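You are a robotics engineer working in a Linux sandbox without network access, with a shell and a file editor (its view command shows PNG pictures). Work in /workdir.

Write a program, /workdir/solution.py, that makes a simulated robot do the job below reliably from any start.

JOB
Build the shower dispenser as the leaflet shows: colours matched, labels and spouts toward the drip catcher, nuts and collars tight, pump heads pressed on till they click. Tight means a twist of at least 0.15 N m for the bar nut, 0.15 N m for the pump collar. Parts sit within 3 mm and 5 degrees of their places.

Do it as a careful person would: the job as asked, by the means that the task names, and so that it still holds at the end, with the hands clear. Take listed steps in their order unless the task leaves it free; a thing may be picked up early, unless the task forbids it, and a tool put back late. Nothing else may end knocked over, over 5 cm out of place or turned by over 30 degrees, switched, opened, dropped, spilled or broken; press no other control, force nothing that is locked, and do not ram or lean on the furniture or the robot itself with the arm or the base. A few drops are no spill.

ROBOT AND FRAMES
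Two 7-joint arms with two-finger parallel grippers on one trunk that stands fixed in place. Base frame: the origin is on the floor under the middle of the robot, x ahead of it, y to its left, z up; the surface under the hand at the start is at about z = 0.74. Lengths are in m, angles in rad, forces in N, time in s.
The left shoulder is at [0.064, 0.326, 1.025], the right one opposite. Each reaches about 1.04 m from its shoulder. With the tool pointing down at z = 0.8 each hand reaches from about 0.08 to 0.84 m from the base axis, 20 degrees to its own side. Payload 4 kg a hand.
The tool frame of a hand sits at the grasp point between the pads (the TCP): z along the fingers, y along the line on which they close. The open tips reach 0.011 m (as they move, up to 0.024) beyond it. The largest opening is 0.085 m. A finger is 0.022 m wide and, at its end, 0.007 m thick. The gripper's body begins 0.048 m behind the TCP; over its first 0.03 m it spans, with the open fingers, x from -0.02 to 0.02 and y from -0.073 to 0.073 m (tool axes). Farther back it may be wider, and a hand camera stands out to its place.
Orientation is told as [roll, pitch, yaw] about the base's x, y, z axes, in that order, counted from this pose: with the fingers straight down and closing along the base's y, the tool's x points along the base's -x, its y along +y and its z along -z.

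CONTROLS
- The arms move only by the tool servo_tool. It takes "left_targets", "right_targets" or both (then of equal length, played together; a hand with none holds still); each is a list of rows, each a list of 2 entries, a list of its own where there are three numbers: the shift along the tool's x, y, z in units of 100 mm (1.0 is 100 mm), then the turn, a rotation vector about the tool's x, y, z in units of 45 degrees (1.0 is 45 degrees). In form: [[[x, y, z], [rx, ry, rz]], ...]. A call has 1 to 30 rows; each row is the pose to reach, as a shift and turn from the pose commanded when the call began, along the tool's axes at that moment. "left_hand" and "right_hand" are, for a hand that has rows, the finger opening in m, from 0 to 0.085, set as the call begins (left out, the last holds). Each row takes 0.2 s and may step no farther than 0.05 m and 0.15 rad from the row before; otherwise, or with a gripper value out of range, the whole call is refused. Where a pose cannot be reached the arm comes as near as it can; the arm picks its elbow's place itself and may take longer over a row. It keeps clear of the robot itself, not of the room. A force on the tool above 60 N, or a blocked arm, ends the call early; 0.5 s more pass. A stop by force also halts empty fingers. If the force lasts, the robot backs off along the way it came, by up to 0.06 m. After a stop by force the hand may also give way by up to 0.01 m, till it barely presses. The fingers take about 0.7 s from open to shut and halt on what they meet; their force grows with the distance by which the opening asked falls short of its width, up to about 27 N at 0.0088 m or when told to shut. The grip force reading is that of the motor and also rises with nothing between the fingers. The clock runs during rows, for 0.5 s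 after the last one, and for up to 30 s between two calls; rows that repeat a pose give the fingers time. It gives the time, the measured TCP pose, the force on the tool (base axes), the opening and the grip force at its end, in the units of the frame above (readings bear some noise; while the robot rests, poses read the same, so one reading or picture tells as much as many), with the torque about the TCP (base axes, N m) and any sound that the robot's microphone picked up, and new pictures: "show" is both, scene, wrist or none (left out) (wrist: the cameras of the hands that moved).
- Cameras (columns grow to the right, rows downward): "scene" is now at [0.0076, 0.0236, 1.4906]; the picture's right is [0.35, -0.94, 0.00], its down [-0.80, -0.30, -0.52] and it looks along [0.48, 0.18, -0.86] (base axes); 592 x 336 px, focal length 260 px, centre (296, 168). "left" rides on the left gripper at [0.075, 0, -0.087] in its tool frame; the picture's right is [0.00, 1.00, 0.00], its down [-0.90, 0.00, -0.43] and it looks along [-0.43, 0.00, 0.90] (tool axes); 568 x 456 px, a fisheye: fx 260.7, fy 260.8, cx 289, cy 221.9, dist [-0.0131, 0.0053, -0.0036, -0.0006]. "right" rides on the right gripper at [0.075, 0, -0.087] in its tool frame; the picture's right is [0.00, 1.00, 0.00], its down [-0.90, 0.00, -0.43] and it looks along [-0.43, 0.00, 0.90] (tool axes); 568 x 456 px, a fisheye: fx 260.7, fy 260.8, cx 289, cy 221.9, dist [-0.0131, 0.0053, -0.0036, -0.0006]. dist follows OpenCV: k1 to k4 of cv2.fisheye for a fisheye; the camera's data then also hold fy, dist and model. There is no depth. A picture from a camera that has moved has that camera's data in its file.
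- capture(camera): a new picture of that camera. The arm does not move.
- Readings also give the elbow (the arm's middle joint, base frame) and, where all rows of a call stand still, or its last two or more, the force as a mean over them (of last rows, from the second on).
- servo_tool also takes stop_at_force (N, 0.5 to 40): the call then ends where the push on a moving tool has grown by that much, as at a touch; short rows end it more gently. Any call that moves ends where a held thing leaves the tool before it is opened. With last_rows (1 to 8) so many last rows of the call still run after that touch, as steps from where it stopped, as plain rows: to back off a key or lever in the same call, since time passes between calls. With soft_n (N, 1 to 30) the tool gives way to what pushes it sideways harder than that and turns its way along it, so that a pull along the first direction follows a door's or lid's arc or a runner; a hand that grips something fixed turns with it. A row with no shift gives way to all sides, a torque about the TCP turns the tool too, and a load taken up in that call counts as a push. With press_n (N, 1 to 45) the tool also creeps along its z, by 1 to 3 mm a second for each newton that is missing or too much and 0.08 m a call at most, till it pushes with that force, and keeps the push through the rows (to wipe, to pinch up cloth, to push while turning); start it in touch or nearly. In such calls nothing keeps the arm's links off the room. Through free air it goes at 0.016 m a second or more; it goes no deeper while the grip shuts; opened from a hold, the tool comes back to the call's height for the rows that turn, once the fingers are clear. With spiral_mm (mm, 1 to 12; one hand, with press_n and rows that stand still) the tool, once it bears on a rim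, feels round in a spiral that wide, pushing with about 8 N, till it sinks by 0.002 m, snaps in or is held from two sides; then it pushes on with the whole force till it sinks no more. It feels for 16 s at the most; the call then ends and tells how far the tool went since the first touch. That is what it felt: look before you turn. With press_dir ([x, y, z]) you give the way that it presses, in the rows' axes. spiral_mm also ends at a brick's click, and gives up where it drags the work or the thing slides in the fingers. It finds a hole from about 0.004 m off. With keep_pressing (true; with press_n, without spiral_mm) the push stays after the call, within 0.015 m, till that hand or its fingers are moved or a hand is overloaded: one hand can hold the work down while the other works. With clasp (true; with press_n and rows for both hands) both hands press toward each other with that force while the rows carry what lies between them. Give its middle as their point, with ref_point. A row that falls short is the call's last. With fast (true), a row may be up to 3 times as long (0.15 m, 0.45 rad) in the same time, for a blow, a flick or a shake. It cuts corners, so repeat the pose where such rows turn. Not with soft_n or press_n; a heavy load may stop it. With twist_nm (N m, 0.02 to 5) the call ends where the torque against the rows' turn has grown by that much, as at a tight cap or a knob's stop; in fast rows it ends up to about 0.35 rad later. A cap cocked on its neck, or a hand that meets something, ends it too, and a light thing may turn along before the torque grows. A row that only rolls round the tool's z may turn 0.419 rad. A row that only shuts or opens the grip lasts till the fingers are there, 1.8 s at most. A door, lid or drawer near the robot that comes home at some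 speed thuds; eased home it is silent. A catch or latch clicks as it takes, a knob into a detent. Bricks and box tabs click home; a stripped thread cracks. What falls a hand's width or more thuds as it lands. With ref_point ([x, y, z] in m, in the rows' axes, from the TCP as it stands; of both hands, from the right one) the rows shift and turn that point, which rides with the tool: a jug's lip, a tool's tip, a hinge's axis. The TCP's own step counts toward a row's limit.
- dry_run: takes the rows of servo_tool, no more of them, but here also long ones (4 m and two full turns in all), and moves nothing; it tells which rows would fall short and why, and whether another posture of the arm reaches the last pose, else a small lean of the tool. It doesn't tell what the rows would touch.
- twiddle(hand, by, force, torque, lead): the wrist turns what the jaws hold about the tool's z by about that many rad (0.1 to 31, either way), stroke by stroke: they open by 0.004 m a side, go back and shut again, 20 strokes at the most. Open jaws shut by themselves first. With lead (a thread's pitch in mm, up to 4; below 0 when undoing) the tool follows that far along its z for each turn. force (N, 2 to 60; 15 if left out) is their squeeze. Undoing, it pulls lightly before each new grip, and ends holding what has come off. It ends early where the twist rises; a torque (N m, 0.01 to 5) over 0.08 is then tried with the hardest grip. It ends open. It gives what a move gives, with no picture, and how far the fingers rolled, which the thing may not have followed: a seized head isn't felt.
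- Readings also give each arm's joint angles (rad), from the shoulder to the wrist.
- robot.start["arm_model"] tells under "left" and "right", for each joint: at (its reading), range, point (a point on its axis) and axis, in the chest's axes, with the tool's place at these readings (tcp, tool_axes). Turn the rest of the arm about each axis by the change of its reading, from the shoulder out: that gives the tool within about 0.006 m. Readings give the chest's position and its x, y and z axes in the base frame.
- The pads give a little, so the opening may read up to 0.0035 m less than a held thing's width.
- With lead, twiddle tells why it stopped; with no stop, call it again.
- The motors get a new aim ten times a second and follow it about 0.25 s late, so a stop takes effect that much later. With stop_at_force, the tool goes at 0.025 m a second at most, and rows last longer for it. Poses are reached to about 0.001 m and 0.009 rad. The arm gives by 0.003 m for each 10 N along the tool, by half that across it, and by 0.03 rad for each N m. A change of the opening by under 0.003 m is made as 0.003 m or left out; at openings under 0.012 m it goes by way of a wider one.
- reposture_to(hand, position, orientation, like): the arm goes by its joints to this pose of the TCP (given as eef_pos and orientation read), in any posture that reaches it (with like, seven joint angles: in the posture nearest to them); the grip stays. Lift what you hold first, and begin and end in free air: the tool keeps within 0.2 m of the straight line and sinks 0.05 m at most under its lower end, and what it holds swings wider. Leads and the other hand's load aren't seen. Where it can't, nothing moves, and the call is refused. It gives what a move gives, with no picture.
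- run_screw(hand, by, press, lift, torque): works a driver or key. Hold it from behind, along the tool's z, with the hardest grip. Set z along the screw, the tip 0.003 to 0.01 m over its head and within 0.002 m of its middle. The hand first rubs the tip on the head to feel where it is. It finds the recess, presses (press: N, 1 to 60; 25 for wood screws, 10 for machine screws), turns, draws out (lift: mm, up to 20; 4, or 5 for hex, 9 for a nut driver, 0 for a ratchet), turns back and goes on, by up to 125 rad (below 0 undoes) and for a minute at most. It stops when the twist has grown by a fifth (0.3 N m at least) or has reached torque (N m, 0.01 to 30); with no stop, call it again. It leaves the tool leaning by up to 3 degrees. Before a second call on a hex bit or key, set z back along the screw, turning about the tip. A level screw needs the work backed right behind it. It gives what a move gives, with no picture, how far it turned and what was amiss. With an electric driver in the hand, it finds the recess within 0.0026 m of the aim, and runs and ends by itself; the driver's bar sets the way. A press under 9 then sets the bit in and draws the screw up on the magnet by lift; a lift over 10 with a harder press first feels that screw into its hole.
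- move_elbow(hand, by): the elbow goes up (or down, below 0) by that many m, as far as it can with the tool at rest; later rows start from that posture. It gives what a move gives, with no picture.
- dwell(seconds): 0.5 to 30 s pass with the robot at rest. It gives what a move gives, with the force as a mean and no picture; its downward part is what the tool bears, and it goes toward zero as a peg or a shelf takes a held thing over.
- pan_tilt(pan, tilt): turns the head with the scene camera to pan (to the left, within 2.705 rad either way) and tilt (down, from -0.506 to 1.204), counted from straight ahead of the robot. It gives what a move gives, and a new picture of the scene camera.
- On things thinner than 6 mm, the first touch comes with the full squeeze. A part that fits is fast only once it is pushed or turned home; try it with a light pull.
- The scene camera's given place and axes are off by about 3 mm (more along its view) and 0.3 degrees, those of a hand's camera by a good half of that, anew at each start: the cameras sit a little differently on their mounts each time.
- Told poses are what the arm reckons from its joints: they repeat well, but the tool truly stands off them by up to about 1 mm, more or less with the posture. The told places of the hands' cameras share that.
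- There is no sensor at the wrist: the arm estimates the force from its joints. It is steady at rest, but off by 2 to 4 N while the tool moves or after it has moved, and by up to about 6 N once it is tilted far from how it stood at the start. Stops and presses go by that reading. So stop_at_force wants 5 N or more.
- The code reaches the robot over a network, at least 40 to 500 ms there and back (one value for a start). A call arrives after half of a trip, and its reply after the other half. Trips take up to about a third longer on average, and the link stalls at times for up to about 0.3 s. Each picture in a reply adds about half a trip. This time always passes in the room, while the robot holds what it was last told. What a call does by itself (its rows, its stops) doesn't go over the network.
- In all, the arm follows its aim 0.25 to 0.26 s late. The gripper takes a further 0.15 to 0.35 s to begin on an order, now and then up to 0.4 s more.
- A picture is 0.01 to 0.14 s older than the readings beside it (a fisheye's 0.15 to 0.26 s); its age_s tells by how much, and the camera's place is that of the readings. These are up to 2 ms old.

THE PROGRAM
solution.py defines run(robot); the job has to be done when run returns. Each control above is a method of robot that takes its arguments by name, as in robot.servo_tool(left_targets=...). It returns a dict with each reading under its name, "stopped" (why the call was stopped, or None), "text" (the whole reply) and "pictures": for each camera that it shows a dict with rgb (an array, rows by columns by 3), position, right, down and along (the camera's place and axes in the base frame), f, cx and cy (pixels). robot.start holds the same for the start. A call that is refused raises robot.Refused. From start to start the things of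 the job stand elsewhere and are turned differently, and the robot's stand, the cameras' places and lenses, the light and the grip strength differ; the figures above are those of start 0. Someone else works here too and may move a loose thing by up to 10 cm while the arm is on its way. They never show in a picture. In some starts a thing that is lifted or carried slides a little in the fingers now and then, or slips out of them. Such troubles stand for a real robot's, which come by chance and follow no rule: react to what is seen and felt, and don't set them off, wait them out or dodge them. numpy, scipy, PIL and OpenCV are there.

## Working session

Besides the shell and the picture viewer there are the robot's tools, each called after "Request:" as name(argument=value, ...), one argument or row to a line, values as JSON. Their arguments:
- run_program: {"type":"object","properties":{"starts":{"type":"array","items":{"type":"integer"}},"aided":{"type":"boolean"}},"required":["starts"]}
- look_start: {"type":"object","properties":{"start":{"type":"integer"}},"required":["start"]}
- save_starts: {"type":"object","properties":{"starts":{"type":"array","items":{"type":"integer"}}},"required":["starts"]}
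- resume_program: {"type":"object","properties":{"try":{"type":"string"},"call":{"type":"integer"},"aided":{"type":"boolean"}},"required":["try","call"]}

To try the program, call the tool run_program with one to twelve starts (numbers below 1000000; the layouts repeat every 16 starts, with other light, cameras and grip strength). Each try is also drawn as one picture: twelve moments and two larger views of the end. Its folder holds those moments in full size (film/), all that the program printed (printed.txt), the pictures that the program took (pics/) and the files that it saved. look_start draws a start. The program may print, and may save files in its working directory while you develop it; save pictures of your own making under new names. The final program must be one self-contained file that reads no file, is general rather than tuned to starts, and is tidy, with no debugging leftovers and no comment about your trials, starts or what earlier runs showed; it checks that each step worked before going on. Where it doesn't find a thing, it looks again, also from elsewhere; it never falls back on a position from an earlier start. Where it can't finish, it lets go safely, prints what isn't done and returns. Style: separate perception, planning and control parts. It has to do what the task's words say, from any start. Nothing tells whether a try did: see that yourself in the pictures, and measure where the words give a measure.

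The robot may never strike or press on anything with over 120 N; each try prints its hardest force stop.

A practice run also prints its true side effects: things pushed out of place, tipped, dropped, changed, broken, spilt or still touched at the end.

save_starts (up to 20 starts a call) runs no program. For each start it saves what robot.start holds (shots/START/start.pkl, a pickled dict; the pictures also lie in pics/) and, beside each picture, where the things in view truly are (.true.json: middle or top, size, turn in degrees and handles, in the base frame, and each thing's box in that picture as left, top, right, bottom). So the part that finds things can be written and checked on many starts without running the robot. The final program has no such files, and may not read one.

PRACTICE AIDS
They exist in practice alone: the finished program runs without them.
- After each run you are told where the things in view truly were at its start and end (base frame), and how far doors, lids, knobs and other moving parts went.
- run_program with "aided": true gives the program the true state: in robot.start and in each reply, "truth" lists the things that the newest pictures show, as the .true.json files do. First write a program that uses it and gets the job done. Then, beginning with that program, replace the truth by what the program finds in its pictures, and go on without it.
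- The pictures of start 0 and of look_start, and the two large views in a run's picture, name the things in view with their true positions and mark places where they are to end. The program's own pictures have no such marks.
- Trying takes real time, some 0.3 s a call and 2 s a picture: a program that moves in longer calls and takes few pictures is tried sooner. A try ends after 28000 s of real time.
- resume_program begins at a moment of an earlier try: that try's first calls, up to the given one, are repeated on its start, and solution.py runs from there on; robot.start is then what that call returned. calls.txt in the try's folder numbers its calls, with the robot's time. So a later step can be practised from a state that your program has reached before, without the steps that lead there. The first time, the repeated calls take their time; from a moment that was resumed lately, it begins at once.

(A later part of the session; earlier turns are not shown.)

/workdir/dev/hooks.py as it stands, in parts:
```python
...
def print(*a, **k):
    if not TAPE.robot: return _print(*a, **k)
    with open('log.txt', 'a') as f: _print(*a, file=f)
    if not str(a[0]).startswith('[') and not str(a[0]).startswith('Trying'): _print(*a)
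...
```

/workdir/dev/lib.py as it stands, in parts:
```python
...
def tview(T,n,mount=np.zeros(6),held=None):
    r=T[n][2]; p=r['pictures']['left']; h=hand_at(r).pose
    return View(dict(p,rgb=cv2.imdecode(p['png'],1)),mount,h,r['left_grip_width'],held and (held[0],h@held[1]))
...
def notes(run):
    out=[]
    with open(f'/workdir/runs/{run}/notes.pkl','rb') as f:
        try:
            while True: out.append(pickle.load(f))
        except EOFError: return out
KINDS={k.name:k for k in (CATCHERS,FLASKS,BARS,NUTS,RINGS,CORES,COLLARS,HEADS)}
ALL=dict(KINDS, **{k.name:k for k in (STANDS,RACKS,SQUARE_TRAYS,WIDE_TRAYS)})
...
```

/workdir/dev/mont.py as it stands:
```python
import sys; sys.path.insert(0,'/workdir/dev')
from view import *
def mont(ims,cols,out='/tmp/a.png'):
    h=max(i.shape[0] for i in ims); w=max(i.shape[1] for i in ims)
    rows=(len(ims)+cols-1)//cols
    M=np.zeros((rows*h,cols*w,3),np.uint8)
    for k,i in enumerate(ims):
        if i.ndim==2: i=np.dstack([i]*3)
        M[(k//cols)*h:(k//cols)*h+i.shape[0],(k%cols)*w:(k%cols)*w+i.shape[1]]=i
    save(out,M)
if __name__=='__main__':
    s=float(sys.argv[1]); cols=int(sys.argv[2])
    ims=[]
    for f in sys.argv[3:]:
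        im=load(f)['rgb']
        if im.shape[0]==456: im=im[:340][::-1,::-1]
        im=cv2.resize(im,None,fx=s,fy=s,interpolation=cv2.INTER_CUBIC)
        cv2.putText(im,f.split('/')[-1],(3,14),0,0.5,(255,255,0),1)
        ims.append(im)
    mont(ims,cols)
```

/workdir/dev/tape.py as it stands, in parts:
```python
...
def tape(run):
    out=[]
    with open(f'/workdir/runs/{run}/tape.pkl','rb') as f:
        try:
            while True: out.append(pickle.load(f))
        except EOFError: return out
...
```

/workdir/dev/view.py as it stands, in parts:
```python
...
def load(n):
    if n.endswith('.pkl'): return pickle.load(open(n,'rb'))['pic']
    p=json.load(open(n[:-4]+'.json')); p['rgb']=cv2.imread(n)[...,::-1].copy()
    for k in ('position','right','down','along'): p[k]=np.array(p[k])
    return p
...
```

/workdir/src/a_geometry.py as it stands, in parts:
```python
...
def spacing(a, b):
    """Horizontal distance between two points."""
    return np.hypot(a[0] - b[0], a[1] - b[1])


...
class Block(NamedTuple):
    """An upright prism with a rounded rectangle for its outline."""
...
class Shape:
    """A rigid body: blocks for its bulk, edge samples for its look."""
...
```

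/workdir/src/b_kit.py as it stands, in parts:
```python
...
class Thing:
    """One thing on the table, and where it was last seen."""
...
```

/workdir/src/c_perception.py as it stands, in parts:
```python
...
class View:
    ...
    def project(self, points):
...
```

```bash
cd /workdir && ls runs | tail -20 && cat dev/tape.py | head -40 && cat dev/py && for r in 028_start48 028_start56 028_start57 028_start63; do echo == $r; grep -n "fallen?" runs/$r/log.txt | cut -c1-230; done
```

```text
024_start58
024_start59
024_start60
024_start61
024_start62
024_start66
025_start48
025_start52
026_start48
026_start53
026_start56
026_start63
027_start48
027_start53
027_start56
027_start63
028_start48
028_start56
028_start57
028_start63
import sys,pickle,numpy as np
np.set_printoptions(suppress=True,linewidth=200,precision=4)
def tape(run):
    out=[]
    with open(f'/workdir/runs/{run}/tape.pkl','rb') as f:
        try:
            while True: out.append(pickle.load(f))
        except EOFError: return out
if __name__=='__main__':
    T=tape(sys.argv[1])
    for n in range(int(sys.argv[2]),min(int(sys.argv[3])+1,len(T))):
        name,kw,r=T[n]; k={a:b for a,b in kw.items() if 'targets' not in a}
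        print(n,f"{r['t']:.1f}",name[:5],len(kw.get('left_targets',[])),*(f'{a[:6]}={b}' if not isinstance(b,float) else f'{a[:6]}={b:.3f}' for a,b in k.items()),np.array(r['left_eef_pos']),np.round(r['left_orientation'][1:],2),'w',r['left_grip_width'],'F',np.array(r['left_ft_force']),r.get('heard') or '',(r['stopped'] or '')[:70].replace('(left hand)','').replace('stopped in ',''))
        if len(sys.argv)>4:
            for t in r.get('truth') or []:
                if sys.argv[4] in t['name']: print('      ',t['name'],t['centre'],t['yaw'],t['tilt'],t['foot_top_z'])
#!/bin/bash
PYTHONPATH=$PYTHONPATH:/workdir/dev exec python3 "$@"
== 028_start48
53:[139 397s]    fallen? 9 nut [0.337  0.0534 0.758 ] tilt 5 score 0.88 seen 2.15 [([0.336, 0.054, 0.759], 0)]
54:[154 438s]    fallen? 4 nut [0.3368 0.0537 0.7596] tilt 1 score 0.87 seen 2.54 [([0.336, 0.054, 0.759], 0), ([0.392, -0.148, 0.75], 0)]
61:[183 519s]    fallen? 4 nut [0.507  0.6027 0.751 ] tilt 2 score 0.84 seen 2.99 [([0.506, 0.603, 0.75], 0)]
92:[254 1001s]    fallen? 9 ring [ 0.3285 -0.0197  0.7497] tilt 2 score 0.95 seen 3.60 [([0.328, -0.02, 0.748], 0), ([0.327, -0.085, 0.748], 0), ([0.327, 0.045, 0.748], 0)]
93:[269 1045s]    fallen? 4 ring [ 0.3286 -0.0198  0.7492] tilt 1 score 0.92 seen 3.60 [([0.328, -0.02, 0.748], 0), ([0.327, -0.085, 0.748], 0), ([0.327, 0.045, 0.748], 0)]
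129:[341 1207s]    fallen? 9 pump core [0.4774 0.2689 0.7524] tilt 90 score 0.53 seen 1.09 [([0.117, 0.303, 0.009], 84)]
130:[348 1232s]    fallen? 4 pump core [0.4715 0.2878 0.7918] tilt 129 score 0.43 seen 1.23 [([0.117, 0.303, 0.009], 84)]
134:[355 1248s]    fallen? 4 pump core [0.4729 0.2729 0.7599] tilt 91 score 0.50 seen 1.26 [([0.117, 0.303, 0.009], 84)]
138:[362 1266s]    fallen? 4 pump core [0.4728 0.2718 0.762 ] tilt 90 score 0.47 seen 1.30 [([0.117, 0.303, 0.009], 84)]
142:[369 1285s]    fallen? 4 pump core [0.4671 0.2567 0.7602] tilt 94 score 0.48 seen 1.29 [([0.117, 0.303, 0.009], 84)]
146:[376 1304s]    fallen? 4 pump core [0.4668 0.2566 0.7629] tilt 90 score 0.47 seen 1.33 [([0.117, 0.303, 0.009], 84)]
150:[383 1322s]    fallen? 4 pump core [0.4684 0.261  0.7631] tilt 88 score 0.48 seen 1.35 [([0.117, 0.303, 0.009], 84)]
159:[401 1364s]    fallen? 9 pump core [ 0.5476 -0.0493  0.8123] tilt 1 score 0.53 seen 1.03 [([0.117, 0.303, 0.009], 84), ([0.546, -0.049, 0.812], 0), ([0.545, -0.119, 0.812], 0)]
160:[405 1380s]    fallen? 4 pump core [ 0.5461 -0.0478  0.8131] tilt 2 score 0.49 seen 0.91 [([0.117, 0.303, 0.009], 84), ([0.546, -0.049, 0.812], 0), ([0.545, -0.119, 0.812], 0)]
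186:[462 1520s]    fallen? 9 collar [0.4904 0.0385 0.8791] tilt 107 score 0.62 seen 1.68 [([0.243, -0.146, 0.757], 90)]
187:[466 1535s]    fallen? 4 collar None [([0.243, -0.146, 0.757], 90)]
189:[505 1617s]    fallen? 39 collar [ 0.3937 -0.0181  0.7536] tilt 5 score 0.88 seen 1.04 [([0.243, -0.146, 0.757], 90)]
190:[520 1686s]    fallen? 4 collar [ 0.3937 -0.0185  0.7537] tilt 1 score 0.88 seen 2.07 [([0.243, -0.146, 0.757], 90)]
207:[562 1864s]    fallen? 9 collar [ 0.3941 -0.0858  0.7659] tilt 165 score 0.73 seen 1.19 [([0.243, -0.146, 0.757], 90)]
208:[577 1903s]    fallen? 4 collar [ 0.3943 -0.0835  0.7538] tilt 2 score 0.86 seen 2.30 [([0.243, -0.146, 0.757], 90)]
215:[598 1950s]    fallen? 9 collar [ 0.3914 -0.0851  0.7582] tilt 16 score 0.70 seen 0.71 [([0.243, -0.146, 0.757], 90)]
216:[613 1995s]    fallen? 4 collar [ 0.3947 -0.0847  0.7535] tilt 0 score 0.88 seen 1.66 [([0.243, -0.146, 0.757], 90)]
233:[660 2179s]    fallen? 9 collar [ 0.5293 -0.1205  0.7627] tilt 89 score 0.50 seen 1.85 [([0.243, -0.146, 0.757], 90)]
234:[675 2214s]    fallen? 4 collar None [([0.243, -0.146, 0.757], 90)]
236:[715 2297s]    fallen? 39 collar [ 0.2448 -0.1453  0.7573] tilt 152 score 0.42 seen 4.06 [([0.243, -0.146, 0.757], 90)]
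237:[730 2363s]    fallen? 4 collar [ 0.244  -0.1463  0.7572] tilt 90 score 0.63 seen 2.28 [([0.243, -0.146, 0.757], 90)]
244:[759 2464s]    fallen? 4 collar [0.4626 0.6033 0.7536] tilt 178 score 0.78 seen 4.06 [([0.462, 0.604, 0.753], 180)]
251:[788 2561s]    fallen? 4 collar [0.4596 0.6035 0.7607] tilt 90 score 0.61 seen 2.28 [([0.459, 0.604, 0.761], 90)]
258:[817 2648s]    fallen? 4 collar [0.4172 0.6382 0.7538] tilt 2 score 0.87 seen 3.25 [([0.416, 0.639, 0.753], 0)]
278:[870 2851s]    fallen? 9 pump head [0.3504 0.1049 0.7695] tilt 42 score 0.46 seen 1.67 [([0.46, 0.014, 0.755], 4)]
279:[885 2895s]    fallen? 4 pump head [0.3482 0.1066 0.7533] tilt 174 score 0.68 seen 1.97 [([0.46, 0.014, 0.755], 4)]
286:[915 2973s]    fallen? 4 pump head [0.5673 0.6386 0.7651] tilt 95 score 0.42 seen 1.50 [([0.46, 0.014, 0.755], 5)]
291:[938 3029s]    fallen? 4 pump head [0.5651 0.601  0.7521] tilt 91 score 0.38 seen 1.48 [([0.46, 0.014, 0.755], 5)]
296:[961 3090s]    fallen? 4 pump head None [([0.46, 0.014, 0.755], 5)]
298:[971 3110s]    fallen? 9 pump head [0.4847 0.4087 0.7663] tilt 109 score 0.49 seen 1.59 [([0.46, 0.014, 0.755], 5)]
299:[983 3146s]    fallen? 4 pump head None [([0.46, 0.014, 0.755], 5)]
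301:[1023 3228s]    fallen? 39 pump head [0.2258 0.3686 0.7637] tilt 99 score 0.39 seen 1.78 [([0.46, 0.014, 0.755], 5)]
302:[1038 3281s]    fallen? 4 pump head None [([0.46, 0.014, 0.755], 5)]
314:[1086 3431s]    fallen? 9 pump head [0.4611 0.0139 0.7553] tilt 5 score 0.78 seen 0.79 [([0.46, 0.014, 0.755], 5)]
315:[1101 3495s]    fallen? 4 pump head [0.4608 0.0132 0.7547] tilt 10 score 0.73 seen 1.47 [([0.46, 0.014, 0.755], 5)]
332:[1148 3596s]    fallen? 9 pump head [0.6401 0.1405 0.7545] tilt 94 score 0.51 seen 1.83 []
333:[1163 3660s]    fallen? 4 pump head [0.6325 0.1706 0.7508] tilt 92 score 0.49 seen 1.54 []
337:[1179 3706s]    fallen? 4 pump head [0.633  0.1729 0.7544] tilt 92 score 0.53 seen 1.54 [([0.413, 0.265, 0.909], 0)]
341:[1202 3763s]    fallen? 4 pump head [0.6621 0.1498 0.7657] tilt 91 score 0.54 seen 1.54 [([0.413, 0.265, 0.909], 0)]
346:[1224 3820s]    fallen? 4 pump head [0.667  0.1856 0.761 ] tilt 91 score 0.44 seen 1.74 []
351:[1246 3875s]    fallen? 4 pump head [0.6637 0.1532 0.7528] tilt 87 score 0.49 seen 1.56 []
356:[1269 3941s]    fallen? 4 pump head [0.6544 0.1708 0.7547] tilt 92 score 0.46 seen 1.54 []
360:[1285 3984s]    fallen? 4 pump head [0.6548 0.1747 0.753 ] tilt 92 score 0.52 seen 1.54 [([0.413, 0.265, 0.909], 0)]
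== 028_start56
53:[140 388s]    fallen? 9 nut [0.4142 0.0861 0.7503] tilt 163 score 0.46 seen 3.55 [([0.41, 0.087, 0.752], 90)]
54:[153 421s]    fallen? 4 nut [0.4142 0.0855 0.7492] tilt 4 score 0.39 seen 2.99 [([0.41, 0.087, 0.752], 90)]
59:[166 452s]    fallen? 9 nut [0.3298 0.1636 0.8689] tilt 27 score 0.59 seen 1.48 [([0.41, 0.087, 0.752], 90)]
60:[170 465s]    fallen? 4 nut [0.3294 0.1629 0.8765] tilt 161 score 0.61 seen 2.56 [([0.41, 0.087, 0.752], 90)]
64:[174 476s]    fallen? 4 nut [0.3319 0.1638 0.87  ] tilt 21 score 0.63 seen 2.07 [([0.41, 0.087, 0.752], 90)]
68:[178 490s]    fallen? 4 nut [0.331  0.1632 0.8689] tilt 21 score 0.59 seen 1.83 [([0.41, 0.087, 0.752], 90)]
72:[182 502s]    fallen? 4 nut [0.3298 0.163  0.8763] tilt 162 score 0.58 seen 2.01 [([0.41, 0.087, 0.752], 90)]
76:[186 515s]    fallen? 4 nut [0.3294 0.1625 0.8734] tilt 8 score 0.72 seen 2.22 [([0.41, 0.087, 0.752], 90)]
80:[190 528s]    fallen? 4 nut [0.3296 0.1622 0.8738] tilt 15 score 0.63 seen 1.47 [([0.41, 0.087, 0.752], 90)]
101:[241 808s]    fallen? 9 ring [0.3747 0.1585 0.8621] tilt 3 score 0.75 seen 3.05 [([0.373, 0.158, 0.861], 0)]
102:[245 822s]    fallen? 4 ring [0.3743 0.1582 0.8616] tilt 1 score 0.84 seen 3.22 [([0.373, 0.158, 0.861], 0), ([0.282, -0.047, 0.748], 0)]
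109:[273 891s]    fallen? 4 ring [0.3676 0.5072 0.749 ] tilt 1 score 0.92 seen 3.60 [([0.367, 0.506, 0.748], 0)]
144:[358 1059s]    fallen? 9 pump core [0.5796 0.0254 0.7661] tilt 109 score 0.52 seen 1.33 [([0.432, 0.122, 0.749], 84)]
145:[373 1094s]    fallen? 4 pump core [0.5876 0.0723 0.7641] tilt 104 score 0.41 seen 1.40 [([0.432, 0.122, 0.749], 84), ([0.499, -0.145, 0.812], 0)]
149:[398 1145s]    fallen? 4 pump core [0.5925 0.057  0.7569] tilt 90 score 0.39 seen 1.40 [([0.432, 0.122, 0.749], 84), ([0.499, -0.145, 0.812], 0), ([0.498, -0.215, 0.812], 0)]
153:[419 1200s]    fallen? 4 pump core [0.587  0.0428 0.7571] tilt 90 score 0.42 seen 1.39 [([0.432, 0.122, 0.749], 84), ([0.499, -0.145, 0.812], 0), ([0.498, -0.215, 0.812], 0)]
157:[439 1251s]    fallen? 4 pump core [0.5879 0.0576 0.7596] tilt 85 score 0.41 seen 1.40 [([0.432, 0.122, 0.749], 84), ([0.499, -0.145, 0.812], 0), ([0.498, -0.215, 0.812], 0)]
161:[461 1306s]    fallen? 4 pump core [0.5966 0.0457 0.7565] tilt 89 score 0.43 seen 1.41 [([0.432, 0.122, 0.749], 84), ([0.499, -0.145, 0.812], 0), ([0.498, -0.215, 0.812], 0)]
165:[487 1368s]    fallen? 4 pump core [0.601  0.0428 0.7562] tilt 89 score 0.43 seen 1.39 [([0.432, 0.122, 0.749], 84)]
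175:[514 1439s]    fallen? 9 pump core [0.357  0.069  0.7492] tilt 85 score 0.68 seen 1.41 [([0.432, 0.121, 0.749], 84), ([0.355, 0.068, 0.749], 84)]
176:[527 1471s]    fallen? 4 pump core [0.356  0.0681 0.7493] tilt 83 score 0.70 seen 1.36 [([0.432, 0.121, 0.749], 84), ([0.355, 0.068, 0.749], 84)]
181:[545 1526s]    fallen? 4 pump core [0.3486 0.0625 0.7487] tilt 83 score 0.72 seen 1.40 [([0.432, 0.122, 0.749], 84), ([0.347, 0.062, 0.749], 84)]
187:[567 1593s]    fallen? 9 pump core [0.3533 0.6798 0.7494] tilt 85 score 0.73 seen 1.40 [([0.432, 0.122, 0.749], 84), ([0.353, 0.678, 0.749], 84)]
188:[582 1634s]    fallen? 4 pump core [0.3535 0.6796 0.7477] tilt 82 score 0.71 seen 1.42 [([0.432, 0.122, 0.749], 84), ([0.353, 0.678, 0.749], 84)]
213:[644 1794s]    fallen? 9 collar [ 0.4184 -0.0329  0.7536] tilt 3 score 0.87 seen 3.25 [([0.346, -0.046, 0.753], 0)]
214:[660 1846s]    fallen? 4 collar [ 0.418  -0.0331  0.7534] tilt 0 score 0.85 seen 3.25 [([0.346, -0.046, 0.753], 0)]
233:[709 2044s]    fallen? 9 collar [ 0.3485 -0.0439  0.7531] tilt 2 score 0.84 seen 3.25 [([0.347, -0.045, 0.753], 0)]
234:[724 2091s]    fallen? 4 collar [ 0.3487 -0.0441  0.7534] tilt 1 score 0.85 seen 3.25 [([0.347, -0.045, 0.753], 0)]
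266:[802 2442s]    fallen? 9 pump head [0.6106 0.0471 0.7749] tilt 82 score 0.62 seen 1.44 [([0.45, 0.315, 0.752], 180)]
267:[818 2505s]    fallen? 4 pump head [0.6091 0.0519 0.7707] tilt 95 score 0.47 seen 1.45 [([0.45, 0.315, 0.752], 180)]
== 028_start57
17:[67 224s]    fallen? 4 drip catcher [0.4627 0.7815 0.7488] tilt 1 score 0.80 seen 2.77 [([0.462, 0.781, 0.749], 0)]
71:[182 515s]    fallen? 9 nut [0.3954 0.0558 0.7689] tilt 1 score 0.76 seen 2.13 [([0.395, 0.055, 0.768], 0)]
72:[197 552s]    fallen? 4 nut [0.3956 0.0555 0.7685] tilt 2 score 0.75 seen 2.67 [([0.395, 0.055, 0.768], 0), ([0.392, -0.148, 0.75], 0)]
79:[226 632s]    fallen? 4 nut [0.4614 0.6048 0.7507] tilt 2 score 0.85 seen 2.99 [([0.461, 0.605, 0.75], 0)]
110:[298 1118s]    fallen? 9 ring [0.3393 0.3142 0.7455] tilt 1 score 0.87 seen 3.60 [([0.339, 0.314, 0.744], 0)]
111:[313 1154s]    fallen? 4 ring [0.3396 0.3141 0.7454] tilt 1 score 0.90 seen 3.60 [([0.339, 0.314, 0.744], 0)]
146:[385 1309s]    fallen? 9 pump core [0.6094 0.1323 0.7765] tilt 115 score 0.52 seen 1.27 [([0.375, 0.339, 0.761], 103)]
147:[400 1347s]    fallen? 4 pump core [0.6153 0.1844 0.7652] tilt 111 score 0.42 seen 1.38 [([0.375, 0.339, 0.761], 103), ([0.545, -0.049, 0.812], 0)]
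151:[420 1393s]    fallen? 4 pump core [0.616  0.1811 0.7631] tilt 110 score 0.43 seen 1.37 [([0.375, 0.339, 0.761], 103), ([0.545, -0.049, 0.812], 0)]
155:[442 1440s]    fallen? 4 pump core [0.6182 0.1785 0.763 ] tilt 100 score 0.40 seen 1.42 [([0.375, 0.339, 0.761], 103), ([0.545, -0.049, 0.812], 0), ([0.545, -0.119, 0.812], 0)]
159:[468 1494s]    fallen? 4 pump core [0.6343 0.1664 0.7585] tilt 87 score 0.42 seen 1.40 [([0.375, 0.339, 0.761], 103), ([0.545, -0.049, 0.812], 0), ([0.545, -0.119, 0.812], 0)]
163:[489 1544s]    fallen? 4 pump core [0.642  0.1162 0.7664] tilt 108 score 0.39 seen 1.39 [([0.375, 0.339, 0.761], 103), ([0.545, -0.049, 0.812], 0), ([0.545, -0.119, 0.812], 0)]
168:[525 1612s]    fallen? 4 pump core [0.662  0.1552 0.7566] tilt 89 score 0.50 seen 1.31 [([0.375, 0.339, 0.761], 103), ([0.545, -0.049, 0.812], 0)]
178:[551 1674s]    fallen? 9 pump core [0.6245 0.3548 0.7577] tilt 88 score 0.43 seen 1.42 [([0.375, 0.339, 0.761], 103), ([0.515, 0.14, 0.749], 84)]
179:[563 1702s]    fallen? 4 pump core None [([0.375, 0.339, 0.761], 103), ([0.515, 0.14, 0.749], 84)]
181:[603 1791s]    fallen? 39 pump core [ 0.2766 -0.0962  0.7715] tilt 65 score 0.39 seen 1.27 [([0.375, 0.339, 0.761], 103), ([0.515, 0.14, 0.749], 84)]
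182:[618 1848s]    fallen? 4 pump core None [([0.375, 0.339, 0.761], 103), ([0.515, 0.14, 0.749], 84)]
204:[683 2007s]    fallen? 9 collar [0.4702 0.25   0.8617] tilt 18 score 0.56 seen 1.31 [([0.419, 0.249, 0.778], 175)]
205:[687 2021s]    fallen? 4 collar [0.4711 0.2492 0.8642] tilt 33 score 0.54 seen 2.25 [([0.419, 0.249, 0.778], 175)]
227:[744 2130s]    fallen? 9 collar [0.451  0.1509 0.7496] tilt 1 score 0.82 seen 2.96 [([0.404, 0.559, 0.785], 175)]
228:[757 2155s]    fallen? 4 collar [0.4501 0.151  0.7507] tilt 7 score 0.88 seen 3.11 [([0.404, 0.559, 0.785], 175)]
== 028_start63
58:[147 430s]    fallen? 9 nut [0.5249 0.0773 0.7469] tilt 5 score 0.86 seen 2.99 [([0.525, 0.078, 0.746], 0)]
59:[160 469s]    fallen? 4 nut [0.5247 0.0768 0.747 ] tilt 0 score 0.83 seen 2.99 [([0.525, 0.078, 0.746], 0)]
90:[233 969s]    fallen? 9 ring [ 0.4298 -0.0592  0.7487] tilt 1 score 0.92 seen 3.60 [([0.431, -0.059, 0.748], 0), ([0.426, -0.122, 0.748], 0), ([0.436, 0.007, 0.748], 0)]
91:[248 1016s]    fallen? 4 ring [ 0.4298 -0.0592  0.749 ] tilt 1 score 0.91 seen 3.60 [([0.431, -0.059, 0.748], 0), ([0.426, -0.122, 0.748], 0), ([0.436, 0.007, 0.748], 0)]
116:[301 1141s]    fallen? 9 ring [0.4    0.103  0.7455] tilt 2 score 0.90 seen 3.60 [([0.593, 0.212, 0.861], 0), ([0.524, 0.194, 0.861], 0), ([0.401, 0.103, 0.744], 0)]
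117:[316 1178s]    fallen? 4 ring [0.3998 0.1027 0.745 ] tilt 1 score 0.92 seen 3.60 [([0.593, 0.212, 0.861], 0), ([0.524, 0.194, 0.861], 0), ([0.401, 0.103, 0.744], 0)]
134:[357 1267s]    fallen? 9 pump core [0.7541 0.0616 0.7885] tilt 115 score 0.52 seen 1.35 [([0.651, -0.033, 0.812], 0), ([0.612, 0.069, 0.749], 84)]
135:[372 1302s]    fallen? 4 pump core [0.7616 0.0747 0.759 ] tilt 87 score 0.43 seen 1.28 [([0.651, -0.033, 0.812], 0), ([0.612, 0.069, 0.749], 84)]
140:[400 1370s]    fallen? 4 pump core [0.7758 0.0579 0.7618] tilt 83 score 0.42 seen 1.41 [([0.651, -0.033, 0.812], 0), ([0.612, 0.069, 0.749], 84)]
145:[423 1430s]    fallen? 4 pump core [0.7868 0.0571 0.7572] tilt 91 score 0.43 seen 1.40 [([0.651, -0.033, 0.812], 0), ([0.612, 0.069, 0.749], 84)]
149:[450 1490s]    fallen? 4 pump core [0.7959 0.0685 0.7571] tilt 90 score 0.47 seen 1.37 [([0.651, -0.033, 0.812], 0), ([0.612, 0.069, 0.749], 84), ([0.641, -0.173, 0.812], 0)]
162:[498 1598s]    fallen? 9 pump core [0.6104 0.0683 0.7485] tilt 85 score 0.66 seen 1.31 [([0.651, -0.033, 0.812], 0), ([0.612, 0.069, 0.749], 84), ([0.641, -0.173, 0.812], 0)]
163:[513 1639s]    fallen? 4 pump core [0.611  0.0679 0.7486] tilt 83 score 0.64 seen 1.31 [([0.651, -0.033, 0.812], 0), ([0.612, 0.069, 0.749], 84)]
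170:[542 1720s]    fallen? 4 pump core [0.5581 0.5727 0.753 ] tilt 83 score 0.75 seen 1.42 [([0.559, 0.574, 0.753], 84)]
201:[613 1912s]    fallen? 9 collar [0.5937 0.2096 0.8594] tilt 179 score 0.47 seen 1.18 [([0.5, 0.003, 0.753], 0)]
202:[620 1931s]    fallen? 4 collar [0.5932 0.2123 0.863 ] tilt 30 score 0.49 seen 1.75 [([0.5, 0.003, 0.753], 0)]
209:[635 1965s]    fallen? 9 collar [0.6082 0.2968 0.8638] tilt 9 score 0.55 seen 3.25 []
210:[639 1977s]    fallen? 4 collar [0.6078 0.296  0.8659] tilt 22 score 0.55 seen 3.19 []
217:[654 2010s]    fallen? 9 collar [0.4936 0.1267 0.7507] tilt 177 score 0.62 seen 4.06 []
218:[666 2033s]    fallen? 4 collar [0.493  0.1266 0.7515] tilt 174 score 0.71 seen 4.06 [([0.5, 0.003, 0.753], 0)]
225:[695 2124s]    fallen? 4 collar [0.5561 0.576  0.7612] tilt 90 score 0.63 seen 2.28 []
232:[724 2222s]    fallen? 4 collar [0.5564 0.6122 0.7533] tilt 178 score 0.79 seen 4.06 []
245:[761 2337s]    fallen? 9 collar [0.4424 0.108  0.7526] tilt 170 score 0.64 seen 4.06 [([0.443, 0.108, 0.749], 180)]
246:[776 2369s]    fallen? 4 collar [0.4413 0.1066 0.7511] tilt 174 score 0.72 seen 4.06 [([0.443, 0.108, 0.749], 180)]
253:[806 2459s]    fallen? 4 collar [0.5195 0.4695 0.7612] tilt 90 score 0.54 seen 1.85 [([0.52, 0.47, 0.761], 90)]
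260:[835 2561s]    fallen? 4 collar [0.5487 0.7515 0.7494] tilt 178 score 0.72 seen 4.06 [([0.549, 0.753, 0.749], 180)]
267:[865 2660s]    fallen? 4 collar [0.5168 0.4691 0.761 ] tilt 90 score 0.55 seen 1.85 [([0.518, 0.47, 0.761], 90)]
274:[894 2763s]    fallen? 4 collar [0.5497 0.7516 0.7496] tilt 178 score 0.70 seen 4.06 [([0.55, 0.753, 0.749], 180)]
281:[923 2858s]    fallen? 4 collar [0.5199 0.4682 0.7615] tilt 84 score 0.49 seen 1.85 [([0.52, 0.468, 0.761], 90)]
335:[1053 3272s]    fallen? 9 pump head [ 0.5572 -0.1007  0.7529] tilt 22 score 0.78 seen 1.68 [([0.748, 0.121, 0.749], 90)]
336:[1068 3325s]    fallen? 4 pump head [ 0.5574 -0.1005  0.7543] tilt 22 score 0.71 seen 1.69 [([0.748, 0.121, 0.749], 90)]
343:[1097 3402s]    fallen? 4 pump head [0.5159 0.4658 0.7515] tilt 17 score 0.69 seen 1.69 [([0.748, 0.121, 0.749], 90)]
```

```bash
cd /workdir && cp -r src old/src5 && cat dev/sub.py && cat > /tmp/mk.py <<'E'
from lib import *
import pickle
C=[('56',358,(.432,.122)),('57',385,(.375,.339)),('57',551,(.515,.14)),('63',357,(.612,.069)),('63',498,(.612,.069)),('56',514,(.355,.068)),('56',527,(.355,.068)),
('56',802,(.45,.315)),('56',140,(.41,.087)),('56',153,(.41,.087)),('56',166,(.41,.087)),('57',683,(.419,.249)),('63',613,(.493,.126)),('63',635,(.493,.126)),('48',462,None),('48',715,(.243,-.146)),('48',730,(.243,-.146)),
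('48',870,(.348,.106)),('48',885,(.348,.106)),('48',915,(.51,.6)),('48',938,(.51,.6)),('48',971,(.51,.6)),('48',341,None),('48',348,None),('48',401,(.546,-.049)),('48',405,(.546,-.049)),('48',1148,None),('48',1163,None),('56',373,None),('63',372,None),
('56',241,(.373,.158)),('57',182,(.395,.055)),('57',197,(.395,.055)),('48',139,(.336,.054)),('63',806,(.52,.47)),('63',865,(.518,.47)),('63',923,(.52,.468)),('48',788,(.459,.604)),('63',695,(.556,.576)),('56',170,None),('57',687,None),('63',639,None)]
out=[];TT={}
for s,c,p in C:
    run='028_start'+s; T=TT.setdefault(run,None) or tape(run); TT[run]=T
    a=[k for tag,n,k in notes(run) if tag=='search' and n==c][0]
    ns=[n for n in range(c+1) if T[n][2]['pictures']][-a['views']:]
    out.append((f'{s}:{c}',a,[T[n] for n in ns],p))
pickle.dump(out,open('/tmp/cases.pkl','wb')); print(len(out))
E
dev/py /tmp/mk.py; cat >> dev/lib.py <<'E'
def cases(which=(),mask=True):
    for name,a,T,p in pickle.load(open('/tmp/cases.pkl','rb')):
        if which and name not in which and a['kind'] not in which: continue
        known=[Thing(ALL[n],None,q,sh and Shape([Block(*x) for x in sh[0]],sh[1],ALL[n].shape.period)) for n,q,sh in a['known']]
        V=[tview(T,n,a['mount']) for n in range(len(T))]
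        yield name,V,Thing(KINDS[a['kind']],a['colour'],a['pose'],fallen=True),known,a,p
E
cat > /tmp/t60.py <<'E'
from lib import *
ims=[]
for name,V,t,known,a,p in cases(['56:153','48:915','48:938','63:865','56:802','57:683','57:385','57:551']):
    c=np.array([*p,.752]); vs=sorted(V,key=lambda v:spacing(v.eye,c))[:2]
    for v in vs:
        px=v.project(c); h=int(0.06*260/np.linalg.norm(v.eye-c)) if 'core' in t.kind.name or 'head' in t.kind.name else int(0.03*260/np.linalg.norm(v.eye-c)); s=150/h
        M=np.array([[s,0,-(px[0]-h)*s],[0,s,-(px[1]-h)*s]]); im=cv2.warpAffine((np.clip(v.rgb/255,0,1)**.7*255).astype(np.uint8),M,(300,300),flags=cv2.INTER_CUBIC)
        cv2.putText(im,name,(3,14),0,.5,(255,0,0),1); ims.append(im)
_m=__import__('mont'); _m.mont(ims,4)
E
dev/py /tmp/t60.py
```

```text
def sub(f,a,b):
    import glob
    f=glob.glob(f'/workdir/src/{f}*')[0] if len(f)==1 else f
    s=open(f).read(); assert s.count(a)==1,(f,a,s.count(a)); open(f,'w').write(s.replace(a,b))
42
```

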